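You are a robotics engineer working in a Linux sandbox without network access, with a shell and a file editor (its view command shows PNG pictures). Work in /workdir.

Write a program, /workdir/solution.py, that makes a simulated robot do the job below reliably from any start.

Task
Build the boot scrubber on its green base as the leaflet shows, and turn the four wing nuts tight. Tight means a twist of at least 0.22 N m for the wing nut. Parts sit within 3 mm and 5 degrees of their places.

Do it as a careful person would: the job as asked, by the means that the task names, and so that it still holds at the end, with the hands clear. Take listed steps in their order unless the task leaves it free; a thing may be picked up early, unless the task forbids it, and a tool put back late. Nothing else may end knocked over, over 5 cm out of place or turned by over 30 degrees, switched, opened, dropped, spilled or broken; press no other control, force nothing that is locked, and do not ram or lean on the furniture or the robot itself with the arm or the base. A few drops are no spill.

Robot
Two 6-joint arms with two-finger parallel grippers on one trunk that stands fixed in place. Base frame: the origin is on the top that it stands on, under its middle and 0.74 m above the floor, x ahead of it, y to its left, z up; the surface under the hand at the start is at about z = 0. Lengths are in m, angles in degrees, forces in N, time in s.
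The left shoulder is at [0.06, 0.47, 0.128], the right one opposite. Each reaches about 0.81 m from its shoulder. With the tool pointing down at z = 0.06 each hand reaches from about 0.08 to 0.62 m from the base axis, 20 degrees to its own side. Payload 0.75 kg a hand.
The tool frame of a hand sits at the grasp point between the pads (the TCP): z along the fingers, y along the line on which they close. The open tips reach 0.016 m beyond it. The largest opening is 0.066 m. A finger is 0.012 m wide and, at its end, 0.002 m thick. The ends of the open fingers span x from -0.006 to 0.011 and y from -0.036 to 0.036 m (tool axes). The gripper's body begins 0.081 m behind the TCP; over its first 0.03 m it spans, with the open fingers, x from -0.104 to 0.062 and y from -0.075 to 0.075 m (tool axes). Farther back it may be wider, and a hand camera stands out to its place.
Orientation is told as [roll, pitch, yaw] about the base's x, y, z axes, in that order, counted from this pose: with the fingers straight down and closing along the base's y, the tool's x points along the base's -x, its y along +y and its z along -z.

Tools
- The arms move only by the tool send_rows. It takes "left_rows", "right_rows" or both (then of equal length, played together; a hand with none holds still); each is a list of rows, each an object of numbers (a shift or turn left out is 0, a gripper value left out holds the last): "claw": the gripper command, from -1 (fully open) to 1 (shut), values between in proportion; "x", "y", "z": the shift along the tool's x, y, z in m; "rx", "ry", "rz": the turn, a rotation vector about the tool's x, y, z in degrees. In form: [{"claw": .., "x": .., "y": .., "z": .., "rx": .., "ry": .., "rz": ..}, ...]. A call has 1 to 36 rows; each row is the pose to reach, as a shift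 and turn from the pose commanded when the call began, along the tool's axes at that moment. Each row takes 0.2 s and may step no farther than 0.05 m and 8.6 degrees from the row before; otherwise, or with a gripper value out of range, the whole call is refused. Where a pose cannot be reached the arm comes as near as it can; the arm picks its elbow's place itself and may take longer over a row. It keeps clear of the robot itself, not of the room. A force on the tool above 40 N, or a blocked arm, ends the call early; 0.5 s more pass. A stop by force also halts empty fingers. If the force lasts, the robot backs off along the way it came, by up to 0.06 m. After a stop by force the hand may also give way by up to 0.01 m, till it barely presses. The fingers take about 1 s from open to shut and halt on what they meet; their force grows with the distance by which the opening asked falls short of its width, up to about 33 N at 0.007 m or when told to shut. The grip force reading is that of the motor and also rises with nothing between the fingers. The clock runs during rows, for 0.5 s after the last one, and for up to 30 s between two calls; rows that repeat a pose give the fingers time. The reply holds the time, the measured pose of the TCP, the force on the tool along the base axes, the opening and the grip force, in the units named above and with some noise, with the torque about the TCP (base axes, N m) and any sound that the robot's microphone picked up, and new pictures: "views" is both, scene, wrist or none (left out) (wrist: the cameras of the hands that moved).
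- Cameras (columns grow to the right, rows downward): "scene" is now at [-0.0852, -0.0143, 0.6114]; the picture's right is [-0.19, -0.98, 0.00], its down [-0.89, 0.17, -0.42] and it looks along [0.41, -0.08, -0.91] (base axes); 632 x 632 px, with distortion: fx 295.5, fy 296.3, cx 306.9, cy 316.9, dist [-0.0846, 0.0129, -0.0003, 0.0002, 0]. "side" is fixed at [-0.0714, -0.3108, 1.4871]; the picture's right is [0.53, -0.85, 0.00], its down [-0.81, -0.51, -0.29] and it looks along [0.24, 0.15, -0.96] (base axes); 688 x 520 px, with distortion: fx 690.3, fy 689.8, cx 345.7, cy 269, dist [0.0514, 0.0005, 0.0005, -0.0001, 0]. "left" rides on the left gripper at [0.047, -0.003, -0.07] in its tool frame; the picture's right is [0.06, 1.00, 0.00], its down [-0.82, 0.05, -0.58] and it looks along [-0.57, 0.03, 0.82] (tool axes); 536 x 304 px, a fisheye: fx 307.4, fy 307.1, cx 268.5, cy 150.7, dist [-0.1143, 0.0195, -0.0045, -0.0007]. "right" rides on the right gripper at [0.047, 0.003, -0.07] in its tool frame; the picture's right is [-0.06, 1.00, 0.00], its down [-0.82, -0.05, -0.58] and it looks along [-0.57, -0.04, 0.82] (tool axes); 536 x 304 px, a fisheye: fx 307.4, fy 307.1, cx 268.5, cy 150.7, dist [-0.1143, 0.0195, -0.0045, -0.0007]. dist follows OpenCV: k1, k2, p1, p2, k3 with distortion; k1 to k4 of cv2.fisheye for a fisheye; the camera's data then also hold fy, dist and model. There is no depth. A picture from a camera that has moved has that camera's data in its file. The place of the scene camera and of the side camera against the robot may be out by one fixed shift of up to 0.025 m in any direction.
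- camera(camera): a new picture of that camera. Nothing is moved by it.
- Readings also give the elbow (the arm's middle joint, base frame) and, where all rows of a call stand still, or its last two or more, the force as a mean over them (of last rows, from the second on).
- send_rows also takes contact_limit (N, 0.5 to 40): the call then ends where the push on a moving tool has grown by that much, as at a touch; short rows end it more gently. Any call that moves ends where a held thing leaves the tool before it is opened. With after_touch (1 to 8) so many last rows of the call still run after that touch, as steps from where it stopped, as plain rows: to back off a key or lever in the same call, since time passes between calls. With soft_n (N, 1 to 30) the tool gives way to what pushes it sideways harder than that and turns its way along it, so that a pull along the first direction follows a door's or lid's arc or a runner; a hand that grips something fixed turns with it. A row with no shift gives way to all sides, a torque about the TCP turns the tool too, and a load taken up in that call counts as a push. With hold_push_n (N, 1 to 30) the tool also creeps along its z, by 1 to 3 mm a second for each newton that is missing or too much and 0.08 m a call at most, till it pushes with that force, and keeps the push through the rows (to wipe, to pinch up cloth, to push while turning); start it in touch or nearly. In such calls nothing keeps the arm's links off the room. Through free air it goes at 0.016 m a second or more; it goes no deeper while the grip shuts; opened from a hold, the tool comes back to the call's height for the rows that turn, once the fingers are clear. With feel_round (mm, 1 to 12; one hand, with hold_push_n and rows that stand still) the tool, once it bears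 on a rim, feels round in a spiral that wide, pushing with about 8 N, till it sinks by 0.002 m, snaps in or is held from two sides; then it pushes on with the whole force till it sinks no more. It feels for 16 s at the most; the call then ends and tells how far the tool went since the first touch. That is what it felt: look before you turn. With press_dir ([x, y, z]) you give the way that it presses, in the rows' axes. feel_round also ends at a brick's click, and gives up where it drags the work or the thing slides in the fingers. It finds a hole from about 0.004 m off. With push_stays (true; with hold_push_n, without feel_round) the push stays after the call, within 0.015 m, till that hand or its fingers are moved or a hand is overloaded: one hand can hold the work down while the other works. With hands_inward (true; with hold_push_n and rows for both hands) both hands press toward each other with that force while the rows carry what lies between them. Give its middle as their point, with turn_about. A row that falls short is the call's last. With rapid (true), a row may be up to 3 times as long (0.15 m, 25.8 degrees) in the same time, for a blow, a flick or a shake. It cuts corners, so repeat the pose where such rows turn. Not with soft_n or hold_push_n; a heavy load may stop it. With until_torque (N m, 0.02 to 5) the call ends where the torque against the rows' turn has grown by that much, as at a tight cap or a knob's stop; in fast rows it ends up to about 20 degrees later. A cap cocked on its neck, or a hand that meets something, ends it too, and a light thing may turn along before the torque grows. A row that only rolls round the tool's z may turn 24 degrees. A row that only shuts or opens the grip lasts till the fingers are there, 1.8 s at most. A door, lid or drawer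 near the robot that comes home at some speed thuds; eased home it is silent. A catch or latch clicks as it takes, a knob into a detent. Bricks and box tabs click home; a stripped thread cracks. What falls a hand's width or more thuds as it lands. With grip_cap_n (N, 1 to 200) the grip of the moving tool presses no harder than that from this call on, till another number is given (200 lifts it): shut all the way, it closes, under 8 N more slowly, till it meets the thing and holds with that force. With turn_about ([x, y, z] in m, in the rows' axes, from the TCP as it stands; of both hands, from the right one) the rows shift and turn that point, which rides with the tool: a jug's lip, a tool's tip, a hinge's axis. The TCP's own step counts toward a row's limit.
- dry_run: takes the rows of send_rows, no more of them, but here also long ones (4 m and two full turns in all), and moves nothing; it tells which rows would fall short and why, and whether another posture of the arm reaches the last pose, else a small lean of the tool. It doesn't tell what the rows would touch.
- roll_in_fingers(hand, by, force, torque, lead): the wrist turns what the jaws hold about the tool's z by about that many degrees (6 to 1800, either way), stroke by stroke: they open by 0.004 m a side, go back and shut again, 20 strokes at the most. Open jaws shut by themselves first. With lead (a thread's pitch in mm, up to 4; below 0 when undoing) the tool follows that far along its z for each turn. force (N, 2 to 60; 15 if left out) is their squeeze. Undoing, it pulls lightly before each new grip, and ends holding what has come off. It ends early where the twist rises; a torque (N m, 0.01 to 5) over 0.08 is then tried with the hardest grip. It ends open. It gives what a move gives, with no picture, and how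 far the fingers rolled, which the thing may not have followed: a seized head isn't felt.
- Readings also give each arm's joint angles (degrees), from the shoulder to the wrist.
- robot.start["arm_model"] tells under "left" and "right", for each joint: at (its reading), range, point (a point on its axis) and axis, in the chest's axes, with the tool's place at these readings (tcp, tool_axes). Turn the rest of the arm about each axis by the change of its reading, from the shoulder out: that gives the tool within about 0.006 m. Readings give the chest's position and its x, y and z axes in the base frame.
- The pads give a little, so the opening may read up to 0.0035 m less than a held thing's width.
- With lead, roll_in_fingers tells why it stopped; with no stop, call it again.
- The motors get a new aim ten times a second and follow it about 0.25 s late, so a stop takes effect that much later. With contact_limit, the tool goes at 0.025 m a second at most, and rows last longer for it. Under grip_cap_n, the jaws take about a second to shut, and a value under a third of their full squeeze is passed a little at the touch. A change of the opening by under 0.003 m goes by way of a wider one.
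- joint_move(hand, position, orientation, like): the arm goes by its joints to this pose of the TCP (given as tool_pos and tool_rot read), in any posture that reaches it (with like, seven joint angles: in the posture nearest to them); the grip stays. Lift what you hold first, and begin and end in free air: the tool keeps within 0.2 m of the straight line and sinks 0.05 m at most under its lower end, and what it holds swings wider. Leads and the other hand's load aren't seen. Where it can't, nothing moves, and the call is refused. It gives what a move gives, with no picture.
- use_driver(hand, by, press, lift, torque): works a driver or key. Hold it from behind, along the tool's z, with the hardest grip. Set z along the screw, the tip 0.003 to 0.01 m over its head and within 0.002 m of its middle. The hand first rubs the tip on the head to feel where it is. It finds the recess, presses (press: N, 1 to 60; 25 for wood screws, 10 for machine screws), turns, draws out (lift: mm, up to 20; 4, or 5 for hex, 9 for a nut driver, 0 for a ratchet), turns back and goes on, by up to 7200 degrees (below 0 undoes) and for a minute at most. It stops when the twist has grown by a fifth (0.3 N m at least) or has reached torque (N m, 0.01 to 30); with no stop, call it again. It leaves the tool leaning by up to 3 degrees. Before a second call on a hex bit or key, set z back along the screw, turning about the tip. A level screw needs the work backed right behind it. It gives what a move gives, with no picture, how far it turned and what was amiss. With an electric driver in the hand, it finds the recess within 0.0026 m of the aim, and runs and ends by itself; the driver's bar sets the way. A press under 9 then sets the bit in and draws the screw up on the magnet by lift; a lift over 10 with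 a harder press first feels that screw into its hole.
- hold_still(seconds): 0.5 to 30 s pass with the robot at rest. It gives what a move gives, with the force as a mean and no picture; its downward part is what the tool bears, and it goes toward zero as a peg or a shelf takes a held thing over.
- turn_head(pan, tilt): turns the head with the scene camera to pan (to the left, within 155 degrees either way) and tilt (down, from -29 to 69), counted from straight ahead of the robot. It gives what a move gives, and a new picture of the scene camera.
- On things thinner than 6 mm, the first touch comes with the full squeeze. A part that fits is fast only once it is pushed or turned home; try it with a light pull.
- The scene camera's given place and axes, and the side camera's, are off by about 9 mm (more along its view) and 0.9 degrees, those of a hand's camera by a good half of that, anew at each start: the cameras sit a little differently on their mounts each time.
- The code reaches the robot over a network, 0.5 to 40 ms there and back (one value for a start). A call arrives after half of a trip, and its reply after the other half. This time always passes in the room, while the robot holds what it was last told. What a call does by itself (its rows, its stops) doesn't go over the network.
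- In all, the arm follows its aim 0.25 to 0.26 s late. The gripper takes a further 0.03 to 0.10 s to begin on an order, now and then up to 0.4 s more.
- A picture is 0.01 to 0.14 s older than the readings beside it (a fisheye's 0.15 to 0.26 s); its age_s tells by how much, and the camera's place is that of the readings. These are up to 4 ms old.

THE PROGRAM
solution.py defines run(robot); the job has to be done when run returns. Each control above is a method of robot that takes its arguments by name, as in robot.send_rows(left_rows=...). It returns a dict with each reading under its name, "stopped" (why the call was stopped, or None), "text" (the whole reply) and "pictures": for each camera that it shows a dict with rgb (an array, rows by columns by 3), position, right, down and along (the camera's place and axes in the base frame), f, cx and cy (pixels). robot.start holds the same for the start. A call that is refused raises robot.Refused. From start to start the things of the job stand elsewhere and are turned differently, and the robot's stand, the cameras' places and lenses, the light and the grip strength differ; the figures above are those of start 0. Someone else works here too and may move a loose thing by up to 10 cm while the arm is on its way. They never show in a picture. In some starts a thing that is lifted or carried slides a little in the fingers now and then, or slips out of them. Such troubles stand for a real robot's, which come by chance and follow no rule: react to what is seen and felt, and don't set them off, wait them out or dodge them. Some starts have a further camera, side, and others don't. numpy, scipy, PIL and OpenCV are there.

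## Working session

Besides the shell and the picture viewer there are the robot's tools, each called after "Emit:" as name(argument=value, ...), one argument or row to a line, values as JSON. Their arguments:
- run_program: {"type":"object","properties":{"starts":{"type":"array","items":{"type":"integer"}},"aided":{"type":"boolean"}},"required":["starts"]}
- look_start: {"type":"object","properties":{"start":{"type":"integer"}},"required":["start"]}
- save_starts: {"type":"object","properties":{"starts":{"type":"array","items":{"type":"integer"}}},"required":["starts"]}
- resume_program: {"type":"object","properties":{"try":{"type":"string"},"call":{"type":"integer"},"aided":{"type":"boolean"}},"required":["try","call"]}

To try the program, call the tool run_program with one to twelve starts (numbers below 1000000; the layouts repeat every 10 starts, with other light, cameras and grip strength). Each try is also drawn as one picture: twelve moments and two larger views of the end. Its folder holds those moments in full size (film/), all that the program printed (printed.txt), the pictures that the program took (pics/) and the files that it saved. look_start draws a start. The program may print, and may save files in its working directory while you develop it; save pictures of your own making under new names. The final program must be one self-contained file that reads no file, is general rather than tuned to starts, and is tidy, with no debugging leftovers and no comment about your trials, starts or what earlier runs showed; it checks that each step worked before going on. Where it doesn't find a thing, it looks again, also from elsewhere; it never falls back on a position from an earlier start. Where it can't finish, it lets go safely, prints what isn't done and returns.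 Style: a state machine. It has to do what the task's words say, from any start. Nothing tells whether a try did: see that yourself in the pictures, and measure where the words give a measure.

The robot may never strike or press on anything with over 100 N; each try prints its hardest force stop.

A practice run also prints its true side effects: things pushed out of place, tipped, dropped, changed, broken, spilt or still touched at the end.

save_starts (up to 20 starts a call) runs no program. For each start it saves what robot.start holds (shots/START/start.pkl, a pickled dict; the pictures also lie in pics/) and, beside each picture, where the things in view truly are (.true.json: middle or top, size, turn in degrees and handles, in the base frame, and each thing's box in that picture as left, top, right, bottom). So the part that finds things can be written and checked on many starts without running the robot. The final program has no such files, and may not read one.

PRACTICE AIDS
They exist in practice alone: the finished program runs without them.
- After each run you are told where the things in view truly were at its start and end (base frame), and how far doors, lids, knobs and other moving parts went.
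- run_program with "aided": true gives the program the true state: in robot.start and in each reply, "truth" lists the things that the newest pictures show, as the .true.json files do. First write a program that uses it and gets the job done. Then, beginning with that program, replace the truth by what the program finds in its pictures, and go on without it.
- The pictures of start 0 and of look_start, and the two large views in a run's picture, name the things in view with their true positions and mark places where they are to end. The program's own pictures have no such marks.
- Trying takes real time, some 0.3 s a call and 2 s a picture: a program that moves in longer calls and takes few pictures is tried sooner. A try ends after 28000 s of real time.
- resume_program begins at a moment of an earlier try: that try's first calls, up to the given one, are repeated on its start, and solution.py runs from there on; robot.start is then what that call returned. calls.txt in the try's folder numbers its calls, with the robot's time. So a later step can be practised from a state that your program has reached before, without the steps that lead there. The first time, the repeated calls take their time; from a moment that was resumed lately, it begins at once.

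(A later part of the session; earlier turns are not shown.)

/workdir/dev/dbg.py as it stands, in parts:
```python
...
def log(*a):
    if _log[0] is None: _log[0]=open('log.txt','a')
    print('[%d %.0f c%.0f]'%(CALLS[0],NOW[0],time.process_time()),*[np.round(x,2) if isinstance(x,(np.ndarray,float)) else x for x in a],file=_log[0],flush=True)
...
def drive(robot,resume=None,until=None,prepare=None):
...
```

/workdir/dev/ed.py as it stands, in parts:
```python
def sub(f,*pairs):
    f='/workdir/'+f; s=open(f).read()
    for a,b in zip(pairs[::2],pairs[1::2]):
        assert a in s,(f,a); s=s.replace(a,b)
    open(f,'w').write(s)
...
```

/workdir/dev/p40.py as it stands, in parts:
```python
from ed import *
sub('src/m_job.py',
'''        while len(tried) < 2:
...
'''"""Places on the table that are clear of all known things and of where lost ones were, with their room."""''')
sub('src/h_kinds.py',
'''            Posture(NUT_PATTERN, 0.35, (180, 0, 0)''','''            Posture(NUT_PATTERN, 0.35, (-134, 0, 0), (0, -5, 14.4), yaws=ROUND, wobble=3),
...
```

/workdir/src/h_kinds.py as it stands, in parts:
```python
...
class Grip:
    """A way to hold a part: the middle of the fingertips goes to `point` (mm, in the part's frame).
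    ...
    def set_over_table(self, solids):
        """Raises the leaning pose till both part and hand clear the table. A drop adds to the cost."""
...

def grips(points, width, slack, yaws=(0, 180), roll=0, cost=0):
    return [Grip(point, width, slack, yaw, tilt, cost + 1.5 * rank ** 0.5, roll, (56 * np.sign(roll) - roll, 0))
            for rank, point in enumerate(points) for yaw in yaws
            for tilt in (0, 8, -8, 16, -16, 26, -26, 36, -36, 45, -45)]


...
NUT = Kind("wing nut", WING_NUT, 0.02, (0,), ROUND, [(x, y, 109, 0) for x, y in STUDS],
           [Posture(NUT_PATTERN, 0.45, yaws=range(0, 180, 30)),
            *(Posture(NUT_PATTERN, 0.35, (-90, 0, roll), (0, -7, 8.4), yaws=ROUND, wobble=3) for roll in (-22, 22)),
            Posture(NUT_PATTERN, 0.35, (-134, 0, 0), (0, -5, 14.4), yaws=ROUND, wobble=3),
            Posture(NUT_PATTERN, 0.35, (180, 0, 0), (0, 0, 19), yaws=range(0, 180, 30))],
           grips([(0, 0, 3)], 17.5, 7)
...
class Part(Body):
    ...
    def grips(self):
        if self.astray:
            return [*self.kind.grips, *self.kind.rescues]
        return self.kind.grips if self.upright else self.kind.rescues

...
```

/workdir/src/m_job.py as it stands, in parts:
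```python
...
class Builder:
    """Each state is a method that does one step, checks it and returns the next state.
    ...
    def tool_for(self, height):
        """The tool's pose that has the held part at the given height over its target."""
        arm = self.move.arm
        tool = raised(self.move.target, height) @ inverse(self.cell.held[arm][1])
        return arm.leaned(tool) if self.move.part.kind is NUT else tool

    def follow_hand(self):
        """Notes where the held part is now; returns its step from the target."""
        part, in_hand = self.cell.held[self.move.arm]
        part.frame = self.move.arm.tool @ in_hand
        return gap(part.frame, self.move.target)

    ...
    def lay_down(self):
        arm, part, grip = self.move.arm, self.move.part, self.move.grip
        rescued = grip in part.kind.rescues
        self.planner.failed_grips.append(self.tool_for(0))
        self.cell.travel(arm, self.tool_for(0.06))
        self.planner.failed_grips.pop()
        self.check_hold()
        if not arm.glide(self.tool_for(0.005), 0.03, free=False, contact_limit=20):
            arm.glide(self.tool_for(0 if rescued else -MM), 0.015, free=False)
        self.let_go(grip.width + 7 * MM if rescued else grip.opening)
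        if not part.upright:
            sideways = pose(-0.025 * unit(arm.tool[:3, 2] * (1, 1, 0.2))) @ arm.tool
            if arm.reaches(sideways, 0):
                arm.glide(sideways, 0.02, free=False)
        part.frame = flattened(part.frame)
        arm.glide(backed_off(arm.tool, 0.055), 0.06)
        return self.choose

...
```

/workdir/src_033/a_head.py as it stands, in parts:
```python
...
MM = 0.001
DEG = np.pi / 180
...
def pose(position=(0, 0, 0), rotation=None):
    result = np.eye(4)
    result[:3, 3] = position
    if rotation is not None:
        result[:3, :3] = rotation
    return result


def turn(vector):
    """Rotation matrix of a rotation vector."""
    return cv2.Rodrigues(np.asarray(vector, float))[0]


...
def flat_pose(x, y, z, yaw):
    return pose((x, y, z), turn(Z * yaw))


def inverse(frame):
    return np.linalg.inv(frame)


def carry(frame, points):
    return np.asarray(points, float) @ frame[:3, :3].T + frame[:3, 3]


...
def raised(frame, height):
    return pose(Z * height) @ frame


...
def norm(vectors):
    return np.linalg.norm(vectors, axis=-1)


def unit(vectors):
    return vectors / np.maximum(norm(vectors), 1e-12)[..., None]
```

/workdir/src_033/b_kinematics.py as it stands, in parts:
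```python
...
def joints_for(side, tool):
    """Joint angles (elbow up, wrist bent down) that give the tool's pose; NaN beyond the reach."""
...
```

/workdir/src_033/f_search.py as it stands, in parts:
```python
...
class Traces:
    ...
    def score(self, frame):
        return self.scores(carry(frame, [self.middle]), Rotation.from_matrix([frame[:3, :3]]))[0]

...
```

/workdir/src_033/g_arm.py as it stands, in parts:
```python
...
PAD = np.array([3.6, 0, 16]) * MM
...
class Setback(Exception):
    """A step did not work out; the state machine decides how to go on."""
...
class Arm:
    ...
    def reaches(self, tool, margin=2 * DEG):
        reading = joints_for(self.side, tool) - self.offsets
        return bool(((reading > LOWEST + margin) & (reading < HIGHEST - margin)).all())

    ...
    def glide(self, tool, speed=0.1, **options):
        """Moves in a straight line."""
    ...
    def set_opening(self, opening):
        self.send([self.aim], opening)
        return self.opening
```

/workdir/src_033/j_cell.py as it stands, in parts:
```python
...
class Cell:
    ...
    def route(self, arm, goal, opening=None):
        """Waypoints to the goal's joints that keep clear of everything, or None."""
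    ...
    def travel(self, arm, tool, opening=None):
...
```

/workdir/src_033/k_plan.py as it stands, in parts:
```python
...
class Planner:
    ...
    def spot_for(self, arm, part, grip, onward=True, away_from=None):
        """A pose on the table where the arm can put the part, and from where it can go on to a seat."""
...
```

View /workdir/v/b.jpg

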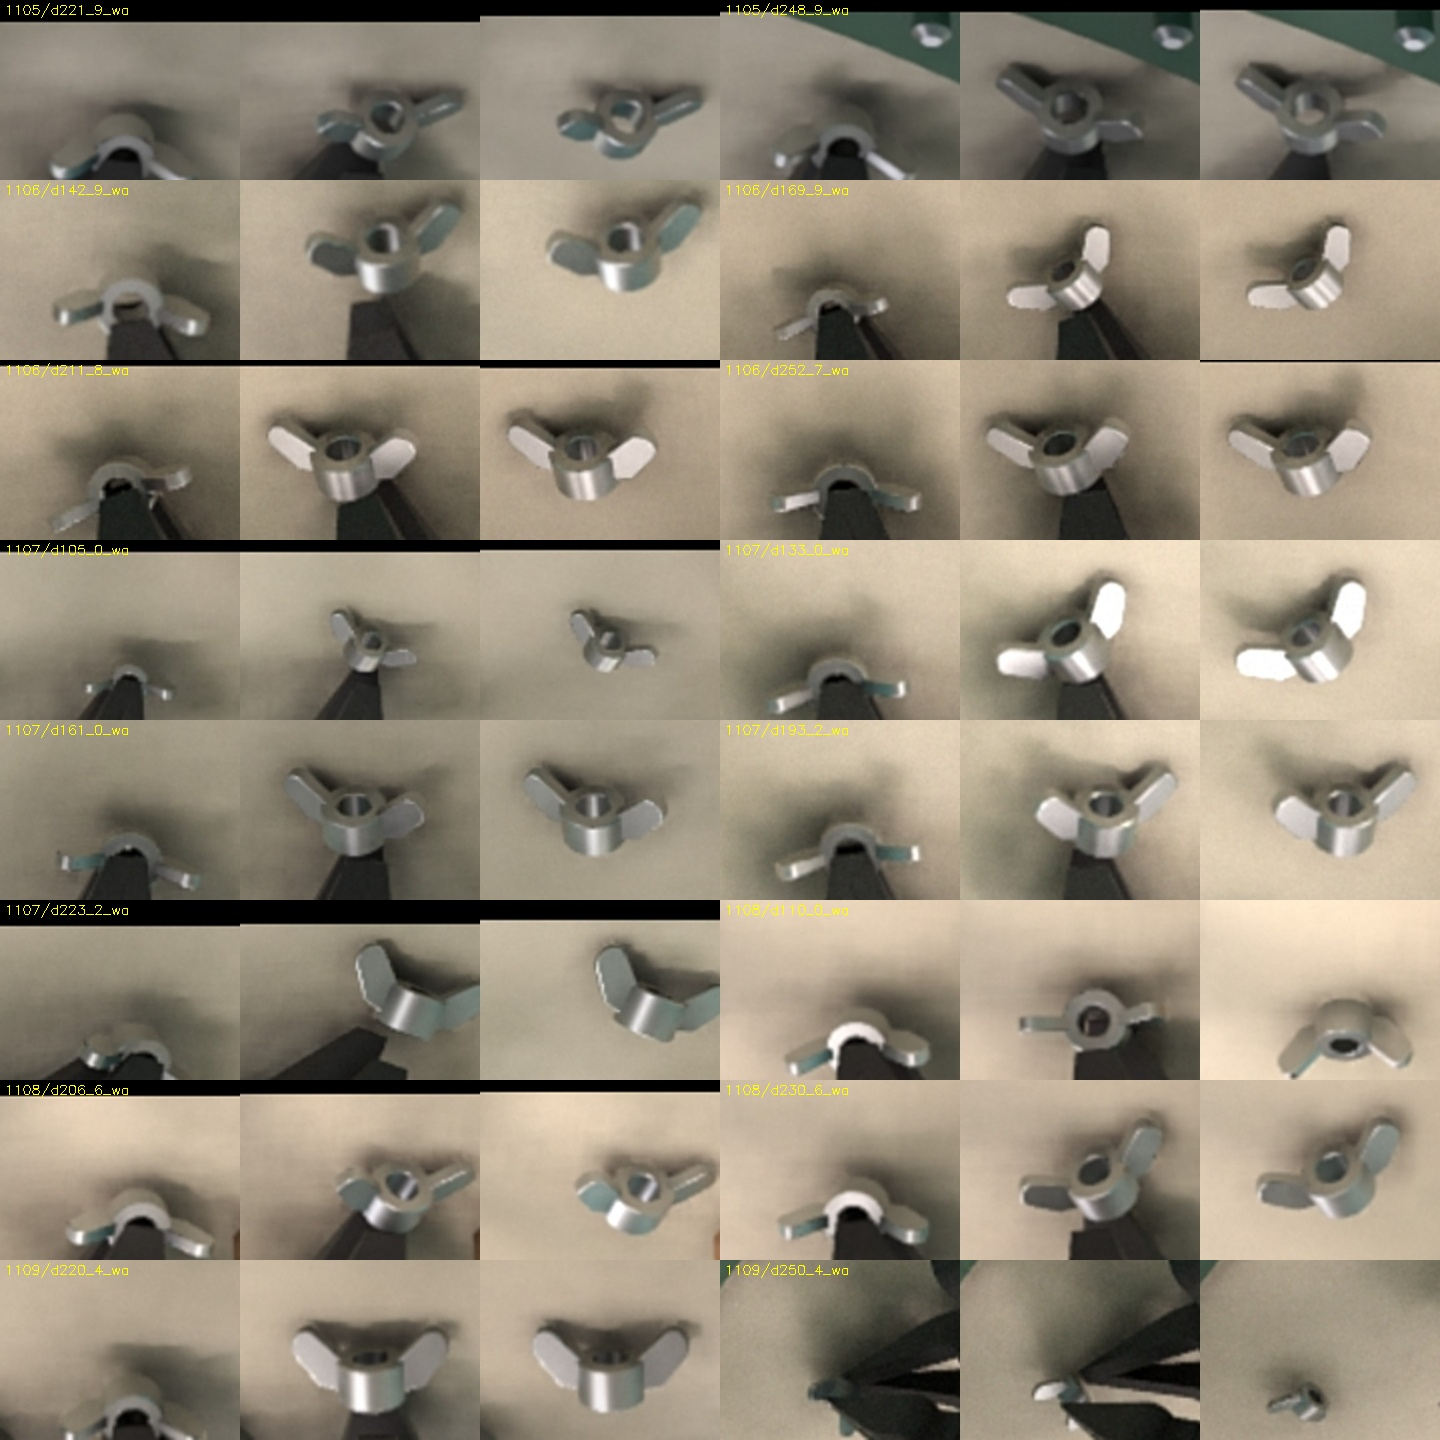

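```bash
cd /workdir/dev; python3 - <<'E'
from ed import sub
import os; os.chdir('..')
sub('src/h_kinds.py','''def grips(points, width, slack, yaws=(0, 180), roll=0, cost=0):
    return [Grip(point, width, slack, yaw, tilt, cost + 1.5 * rank ** 0.5, roll, (56 * np.sign(roll) - roll, 0))''','''def grips(points, width, slack, yaws=(0, 180), roll=0, cost=0, slant=56):
    return [Grip(point, width, slack, yaw, tilt, cost + 1.5 * rank ** 0.5, roll, (slant * np.sign(roll) - roll, 0))''')
sub('src/m_job.py','''arm.glide(self.tool_for(0 if rescued else -MM), 0.015, free=False)''','''arm.glide(self.tool_for(-MM * (3 if part.kind is NUT else 0) if rescued else -MM), 0.015, free=False)''')
E
cat > e19.py <<'E'
from dbg import *
def run(robot):
    import zlib
    seed=zlib.crc32(np.asarray(robot.start['pictures']['scene']['rgb']).tobytes()); rng=np.random.default_rng(seed)
    focus=[]; score=[]; Builder.wanted_kinds=lambda b:[NUT]
    SL=[47,50,53]; R={}; rest=[g for g in NUT.rescues if g.width>0.015]; now=[int(rng.integers(3))]
    for s in SL:
        R[s]=grips([(0,0,6)],12,4,roll=90,slant=s)
        for g in R[s]: g.set_over_table(NUT.solids)
    def switch(): now[0]+=1; NUT.rescues=R[SL[now[0]%3]]+rest
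    switch()
    best=Planner.best_move
    def near(P,parts,arms,clearing=None):
        close=[p for p in parts if focus and norm(p.frame[:2,3]-focus[0][:2])<0.13]
        if close and len(parts)>1: parts=[min(close,key=lambda p:norm(p.frame[:2,3]-focus[0][:2])-0.1*(not p.upright))]
        return best(P,parts,arms,clearing)
    Planner.best_move=near
    grasp,lay_down,let_go=Builder.grasp,Builder.lay_down,Builder.let_go
    def drop(b):
        m=b.move; arm=m.arm; spot=b.planner.spot_for(arm,m.part,m.grip,onward=False)
        if spot is None: raise Setback('no spot to drop')
        for _ in range(60):
            nut=raised(spot,0.03)@flat_pose(0,0,0,rng.uniform(0,6.28))@pose(rotation=turn(X*rng.uniform(58,64)*DEG))
            tool=nut@inverse(b.cell.held[arm][1])
            if arm.reaches(tool,5*DEG) and b.cell.route(arm,joints_for(arm.side,tool)): break
        else: raise Setback('no way to drop')
        b.cell.travel(arm,tool); log('DROP',(carry(arm.tool,PAD)*1e3).round()); focus[:]=[carry(arm.tool,PAD)]
        arm.set_opening(arm.opening+0.016); arm.shut=False; m.seat=None; b.setbacks=b.searches=b.detours=0
        raise Setback('dropped on purpose')
    def grasp2(b):
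        up=b.move.part.frame[2,:3].copy(); rescue=b.move.grip in NUT.rescues
        tag='U' if up[2]>0.9 else 'S' if abs(up[2])<0.3 else 'T' if up[2]>-0.9 else 'D'
        log('SEE',tag); score.append(tag)
        if NOW[0]>640: return b.give_up
        nxt=grasp(b)
        log('GOT',tag,up,rescue)
        if not rescue and b.move.part.kind is NUT: score.append('|'); return drop(b)
        return nxt
    grasp2.__name__='grasp'; Builder.grasp=grasp2
    def let_go2(b,opening):
        m=b.move; r=m.arm.reply; s=m.arm.side; h=unit(m.arm.tool[:3,2]*(1,1,0)); ax=np.cross(Z,h)
        log('LET',SL[now[0]%3],'tilt %.0f'%(m.grip.tilt/DEG),'F',r[s+'_wrist_force'],'T %.2f'%(np.array(r[s+'_wrist_torque'])@ax),'dz %.1f'%(b.follow_hand()[2]*1e3))
        score.append('(%d)'%SL[now[0]%3]); let_go(b,opening)
    Builder.let_go=let_go2
    def lay_down2(b):
        nxt=lay_down(b); focus[:]=[b.move.target[:3,3]]; b.detours=0; switch(); return nxt
    lay_down2.__name__='lay_down'; Builder.lay_down=lay_down2
    def until(b,name): return name in('choose','search') and NOW[0]>680 or name=='give_up'
    import builtins
    global print
    print=lambda *a,**k:None if a and str(a[0]).endswith('on purpose') else builtins.print(*a,**k)
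    drive(robot,None,until); print(''.join(score))
E
python3 mk.py dbg.py e19.py; cd ..; python3 -c "import solution"
```

```text
(no output)
```

Emit:
run_program(
  starts=[1100,1102,1103,1106,1107,1108],
  aided=true,
)

```text
start 1100: the program ran to its end; ended at 644 s after 190 calls; force stops 0; side effects: none; picture: runs/036_start1100/film.png
truly, at the start (base frame, m): black sole brush middle [0.486, -0.126, 0.023], turned 177.0 degrees; red sole brush middle [0.396, 0.086, 0.023], turned -38.0 degrees; red sole brush middle [0.234, 0.274, 0.023], turned -96.0 degrees; black sole brush middle [0.109, 0.128, 0.023], turned -109.0 degrees; scraper bar middle [0.256, 0.362, 0.016], turned 6.0 degrees; yellow side brush middle [0.295, -0.352, 0.02], turned -97.0 degrees; cover strip middle [0.222, -0.554, 0.018], turned -91.0 degrees; scraper bar middle [0.512, 0.106, 0.016], turned -90.0 degrees; yellow side brush middle [0.292, -0.454, 0.02], turned -85.0 degrees; cover strip middle [0.221, -0.612, 0.018], turned -91.0 degrees; spacer tube middle [0.577, -0.102, 0.018], turned -14.0 degrees; spacer tube middle [0.473, -0.248, 0.018], turned -33.0 degrees; spacer tube middle [0.394, -0.607, 0.018], turned 157.0 degrees; spacer tube middle [0.416, -0.373, 0.018], turned -97.0 degrees; wing nut middle [0.274, -0.673, 0.01], turned 61.0 degrees; wing nut middle [0.44, -0.166, 0.01], turned 98.0 degrees
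truly, at the end (base frame, m): black sole brush middle [0.486, -0.126, 0.023], turned 177.0 degrees; red sole brush middle [0.396, 0.086, 0.023], turned -38.0 degrees; red sole brush middle [0.234, 0.274, 0.023], turned -96.0 degrees; black sole brush middle [0.109, 0.128, 0.023], turned -109.0 degrees; scraper bar middle [0.256, 0.362, 0.016], turned 6.0 degrees; yellow side brush middle [0.295, -0.352, 0.02], turned -97.0 degrees; cover strip middle [0.222, -0.554, 0.018], turned -91.0 degrees; scraper bar middle [0.512, 0.106, 0.016], turned -90.0 degrees; yellow side brush middle [0.292, -0.454, 0.02], turned -85.0 degrees; cover strip middle [0.221, -0.612, 0.018], turned -91.0 degrees; spacer tube middle [0.577, -0.102, 0.018], turned -14.0 degrees; spacer tube middle [0.473, -0.248, 0.018], turned -33.0 degrees; spacer tube middle [0.394, -0.607, 0.018], turned 157.0 degrees; spacer tube middle [0.416, -0.373, 0.018], turned -97.0 degrees; wing nut middle [0.274, -0.673, 0.01], turned 61.0 degrees; wing nut middle [0.133, -0.077, 0.008], turned 109.0 degrees
setback in lay_down: a pose is out of reach
t 644 calls 190
U|U|S(47)U|U

start 1102: the program ran to its end; ended at 661 s after 217 calls; force stops 0; side effects: none; picture: runs/036_start1102/film.png
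truly, at the start (base frame, m): black sole brush middle [0.303, 0.144, 0.023], turned -98.0 degrees; red sole brush middle [0.294, 0.226, 0.023], turned -108.0 degrees; red sole brush middle [0.301, 0.322, 0.023], turned 85.0 degrees; black sole brush middle [0.688, 0.126, 0.023], turned -32.0 degrees; scraper bar middle [0.409, 0.429, 0.016], turned 160.0 degrees; yellow side brush middle [0.278, -0.247, 0.02], turned -100.0 degrees; cover strip middle [0.284, -0.45, 0.018], turned -84.0 degrees; scraper bar middle [0.476, 0.212, 0.016], turned -73.0 degrees; yellow side brush middle [0.305, -0.345, 0.02], turned -90.0 degrees; cover strip middle [0.29, -0.508, 0.018], turned -84.0 degrees; spacer tube middle [0.513, -0.173, 0.018], turned 136.0 degrees; spacer tube middle [0.423, -0.311, 0.018], turned 72.0 degrees; spacer tube middle [0.389, -0.57, 0.018], turned 145.0 degrees; spacer tube middle [0.471, -0.42, 0.018], turned -47.0 degrees; wing nut middle [0.476, -0.349, 0.01], turned -19.0 degrees; wing nut middle [0.42, -0.473, 0.01], turned 36.0 degrees
truly, at the end (base frame, m): black sole brush middle [0.303, 0.144, 0.023], turned -98.0 degrees; red sole brush middle [0.294, 0.226, 0.023], turned -108.0 degrees; red sole brush middle [0.301, 0.322, 0.023], turned 85.0 degrees; black sole brush middle [0.688, 0.126, 0.023], turned -32.0 degrees; scraper bar middle [0.409, 0.429, 0.016], turned 160.0 degrees; yellow side brush middle [0.278, -0.247, 0.02], turned -100.0 degrees; cover strip middle [0.283, -0.449, 0.018], turned -85.0 degrees; scraper bar middle [0.476, 0.212, 0.016], turned -73.0 degrees; yellow side brush middle [0.305, -0.345, 0.02], turned -90.0 degrees; cover strip middle [0.286, -0.508, 0.018], turned -85.0 degrees; spacer tube middle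 [0.513, -0.173, 0.018], turned 136.0 degrees; spacer tube middle [0.423, -0.311, 0.018], turned 72.0 degrees; spacer tube middle [0.32, -0.565, 0.018], turned 147.0 degrees; spacer tube middle [0.471, -0.42, 0.018], turned -47.0 degrees; wing nut middle [0.476, -0.349, 0.01], turned -19.0 degrees; wing nut middle [0.42, -0.473, 0.01], turned 36.0 degrees
setback in grasp: the wing nut has been moved
t 661 calls 217
U|SS(53)U|S(47)U|S

start 1103: the program ran to its end; ended at 645 s after 212 calls; force stops 0; side effects: none; picture: runs/036_start1103/film.png
truly, at the start (base frame, m): black sole brush middle [0.261, 0.346, 0.023], turned -88.0 degrees; red sole brush middle [0.553, 0.172, 0.023], turned 53.0 degrees; red sole brush middle [0.284, 0.593, 0.023], turned 51.0 degrees; black sole brush middle [0.268, 0.452, 0.023], turned -72.0 degrees; scraper bar middle [0.426, 0.481, 0.016], turned -93.0 degrees; yellow side brush middle [0.333, -0.06, 0.02], turned -90.0 degrees; cover strip middle [0.185, -0.235, 0.018], turned -79.0 degrees; scraper bar middle [0.572, 0.393, 0.016], turned -128.0 degrees; yellow side brush middle [0.31, -0.15, 0.02], turned -87.0 degrees; cover strip middle [0.196, -0.292, 0.018], turned -79.0 degrees; spacer tube middle [0.506, 0.023, 0.018], turned -90.0 degrees; spacer tube middle [0.513, -0.163, 0.018], turned -108.0 degrees; spacer tube middle [0.368, -0.269, 0.018], turned 147.0 degrees; spacer tube middle [0.385, -0.337, 0.018], turned 119.0 degrees; wing nut middle [0.505, -0.068, 0.01], turned 110.0 degrees; wing nut middle [0.382, -0.215, 0.01], turned 0.0 degrees
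truly, at the end (base frame, m): black sole brush middle [0.261, 0.346, 0.023], turned -88.0 degrees; red sole brush middle [0.553, 0.172, 0.023], turned 53.0 degrees; red sole brush middle [0.284, 0.593, 0.023], turned 51.0 degrees; black sole brush middle [0.268, 0.452, 0.023], turned -72.0 degrees; scraper bar middle [0.426, 0.481, 0.016], turned -93.0 degrees; yellow side brush middle [0.333, -0.06, 0.02], turned -90.0 degrees; cover strip middle [0.185, -0.235, 0.018], turned -79.0 degrees; scraper bar middle [0.572, 0.393, 0.016], turned -128.0 degrees; yellow side brush middle [0.31, -0.15, 0.02], turned -87.0 degrees; cover strip middle [0.196, -0.292, 0.018], turned -79.0 degrees; spacer tube middle [0.506, 0.023, 0.018], turned -90.0 degrees; spacer tube middle [0.513, -0.163, 0.018], turned -108.0 degrees; spacer tube middle [0.368, -0.269, 0.018], turned 147.0 degrees; spacer tube middle [0.385, -0.337, 0.018], turned 119.0 degrees; wing nut middle [0.505, -0.068, 0.01], turned 110.0 degrees; wing nut middle [0.382, -0.215, 0.01], turned 0.0 degrees
t 645 calls 212
U|U|S(50)U|U|S

start 1106: the program ran to its end; ended at 721 s after 241 calls; force stops 0; side effects: none; picture: runs/036_start1106/film.png
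truly, at the start (base frame, m): black sole brush middle [0.371, 0.341, 0.023], turned 83.0 degrees; red sole brush middle [0.381, 0.41, 0.023], turned -92.0 degrees; red sole brush middle [0.242, 0.615, 0.023], turned -123.0 degrees; black sole brush middle [0.394, 0.491, 0.023], turned -101.0 degrees; scraper bar middle [0.619, 0.249, 0.016], turned 1.0 degrees; yellow side brush middle [0.299, -0.05, 0.02], turned -85.0 degrees; cover strip middle [0.302, -0.229, 0.018], turned -88.0 degrees; scraper bar middle [0.571, 0.446, 0.016], turned 105.0 degrees; yellow side brush middle [0.34, -0.14, 0.02], turned -91.0 degrees; cover strip middle [0.304, -0.287, 0.018], turned -88.0 degrees; spacer tube middle [0.519, -0.141, 0.018], turned -98.0 degrees; spacer tube middle [0.421, -0.236, 0.018], turned 126.0 degrees; spacer tube middle [0.456, -0.028, 0.018], turned -111.0 degrees; spacer tube middle [0.451, -0.319, 0.018], turned -135.0 degrees; wing nut middle [0.375, -0.366, 0.01], turned -128.0 degrees; wing nut middle [0.488, -0.244, 0.01], turned -45.0 degrees
truly, at the end (base frame, m): black sole brush middle [0.371, 0.341, 0.023], turned 83.0 degrees; red sole brush middle [0.381, 0.41, 0.023], turned -92.0 degrees; red sole brush middle [0.242, 0.615, 0.023], turned -123.0 degrees; black sole brush middle [0.394, 0.491, 0.023], turned -101.0 degrees; scraper bar middle [0.619, 0.249, 0.016], turned 1.0 degrees; yellow side brush middle [0.299, -0.05, 0.02], turned -85.0 degrees; cover strip middle [0.302, -0.229, 0.018], turned -88.0 degrees; scraper bar middle [0.571, 0.446, 0.016], turned 105.0 degrees; yellow side brush middle [0.34, -0.14, 0.02], turned -91.0 degrees; cover strip middle [0.304, -0.287, 0.018], turned -88.0 degrees; spacer tube middle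 [0.519, -0.141, 0.018], turned -98.0 degrees; spacer tube middle [0.421, -0.236, 0.018], turned 126.0 degrees; spacer tube middle [0.456, -0.028, 0.018], turned -111.0 degrees; spacer tube middle [0.451, -0.319, 0.018], turned -135.0 degrees; wing nut middle [0.065, 0.166, 0.008], turned -125.0 degrees; wing nut middle [0.488, -0.244, 0.01], turned -45.0 degrees
t 721 calls 241
U|S(53)U|S(47)U|S(50)U|

start 1107: the program ran to its end; ended at 693 s after 240 calls; force stops 0; side effects: none; picture: runs/036_start1107/film.png
truly, at the start (base frame, m): black sole brush middle [0.443, 0.384, 0.023], turned 177.0 degrees; red sole brush middle [0.563, 0.312, 0.023], turned 169.0 degrees; red sole brush middle [0.322, 0.497, 0.023], turned -97.0 degrees; black sole brush middle [0.307, 0.317, 0.023], turned -84.0 degrees; scraper bar middle [0.221, 0.598, 0.016], turned 18.0 degrees; yellow side brush middle [0.32, -0.085, 0.02], turned -92.0 degrees; cover strip middle [0.28, -0.302, 0.018], turned -114.0 degrees; scraper bar middle [0.493, 0.456, 0.016], turned 91.0 degrees; yellow side brush middle [0.263, -0.181, 0.02], turned -97.0 degrees; cover strip middle [0.256, -0.354, 0.018], turned -114.0 degrees; spacer tube middle [0.472, -0.1, 0.018], turned -44.0 degrees; spacer tube middle [0.415, -0.313, 0.018], turned 75.0 degrees; spacer tube middle [0.566, 0.12, 0.018], turned 169.0 degrees; spacer tube middle [0.477, -0.371, 0.018], turned 164.0 degrees; wing nut middle [0.489, 0.174, 0.01], turned -100.0 degrees; wing nut middle [0.389, -0.177, 0.01], turned 146.0 degrees
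truly, at the end (base frame, m): black sole brush middle [0.443, 0.384, 0.023], turned 177.0 degrees; red sole brush middle [0.563, 0.312, 0.023], turned 169.0 degrees; red sole brush middle [0.322, 0.497, 0.023], turned -97.0 degrees; black sole brush middle [0.307, 0.317, 0.023], turned -84.0 degrees; scraper bar middle [0.221, 0.598, 0.016], turned 18.0 degrees; yellow side brush middle [0.32, -0.085, 0.02], turned -92.0 degrees; cover strip middle [0.28, -0.302, 0.018], turned -114.0 degrees; scraper bar middle [0.493, 0.456, 0.016], turned 91.0 degrees; yellow side brush middle [0.266, -0.188, 0.02], turned -92.0 degrees; cover strip middle [0.256, -0.354, 0.018], turned -114.0 degrees; spacer tube middle [0.472, -0.1, 0.018], turned -44.0 degrees; spacer tube middle [0.415, -0.313, 0.018], turned 75.0 degrees; spacer tube middle [0.566, 0.12, 0.018], turned 169.0 degrees; spacer tube middle [0.477, -0.371, 0.018], turned 164.0 degrees; wing nut middle [0.444, 0.239, 0.01], turned -126.0 degrees; wing nut middle [0.151, 0.011, 0.008], turned 153.0 degrees
setback in grasp: the fingers did not close on the wing nut
setback in inspect: the right arm cannot get out of the way
t 693 calls 240
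U|S(50)U|UU|S(53)

start 1108: the program ran to its end; ended at 691 s after 220 calls; force stops 0; side effects: none; picture: runs/036_start1108/film.png
truly, at the start (base frame, m): black sole brush middle [0.238, 0.037, 0.023], turned -74.0 degrees; red sole brush middle [0.422, 0.221, 0.023], turned 1.0 degrees; red sole brush middle [0.101, 0.263, 0.023], turned 133.0 degrees; black sole brush middle [0.289, 0.185, 0.023], turned -91.0 degrees; scraper bar middle [0.489, 0.11, 0.016], turned -100.0 degrees; yellow side brush middle [0.264, -0.351, 0.02], turned -81.0 degrees; cover strip middle [0.305, -0.526, 0.018], turned -90.0 degrees; scraper bar middle [0.583, 0.052, 0.016], turned -99.0 degrees; yellow side brush middle [0.31, -0.453, 0.02], turned -95.0 degrees; cover strip middle [0.305, -0.584, 0.018], turned -90.0 degrees; spacer tube middle [0.454, -0.49, 0.018], turned -96.0 degrees; spacer tube middle [0.472, -0.353, 0.018], turned -6.0 degrees; spacer tube middle [0.423, -0.322, 0.018], turned -29.0 degrees; spacer tube middle [0.169, -0.577, 0.018], turned 129.0 degrees; wing nut middle [0.438, -0.444, 0.01], turned 176.0 degrees; wing nut middle [0.526, -0.115, 0.01], turned 38.0 degrees
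truly, at the end (base frame, m): black sole brush middle [0.238, 0.037, 0.023], turned -74.0 degrees; red sole brush middle [0.422, 0.221, 0.023], turned 1.0 degrees; red sole brush middle [0.101, 0.263, 0.023], turned 133.0 degrees; black sole brush middle [0.289, 0.185, 0.023], turned -91.0 degrees; scraper bar middle [0.489, 0.11, 0.016], turned -100.0 degrees; yellow side brush middle [0.264, -0.351, 0.02], turned -81.0 degrees; cover strip middle [0.305, -0.526, 0.018], turned -90.0 degrees; scraper bar middle [0.583, 0.052, 0.016], turned -99.0 degrees; yellow side brush middle [0.31, -0.453, 0.02], turned -95.0 degrees; cover strip middle [0.305, -0.584, 0.018], turned -90.0 degrees; spacer tube middle [0.454, -0.49, 0.018], turned -96.0 degrees; spacer tube middle [0.472, -0.353, 0.018], turned -6.0 degrees; spacer tube middle [0.423, -0.322, 0.018], turned -29.0 degrees; spacer tube middle [0.169, -0.577, 0.018], turned 129.0 degrees; wing nut middle [0.438, -0.444, 0.01], turned 174.0 degrees; wing nut middle [0.526, -0.115, 0.01], turned 38.0 degrees
setback in grasp: the right arm was stopped on its way
t 691 calls 220
U|U|S(50)U|U|U|
```

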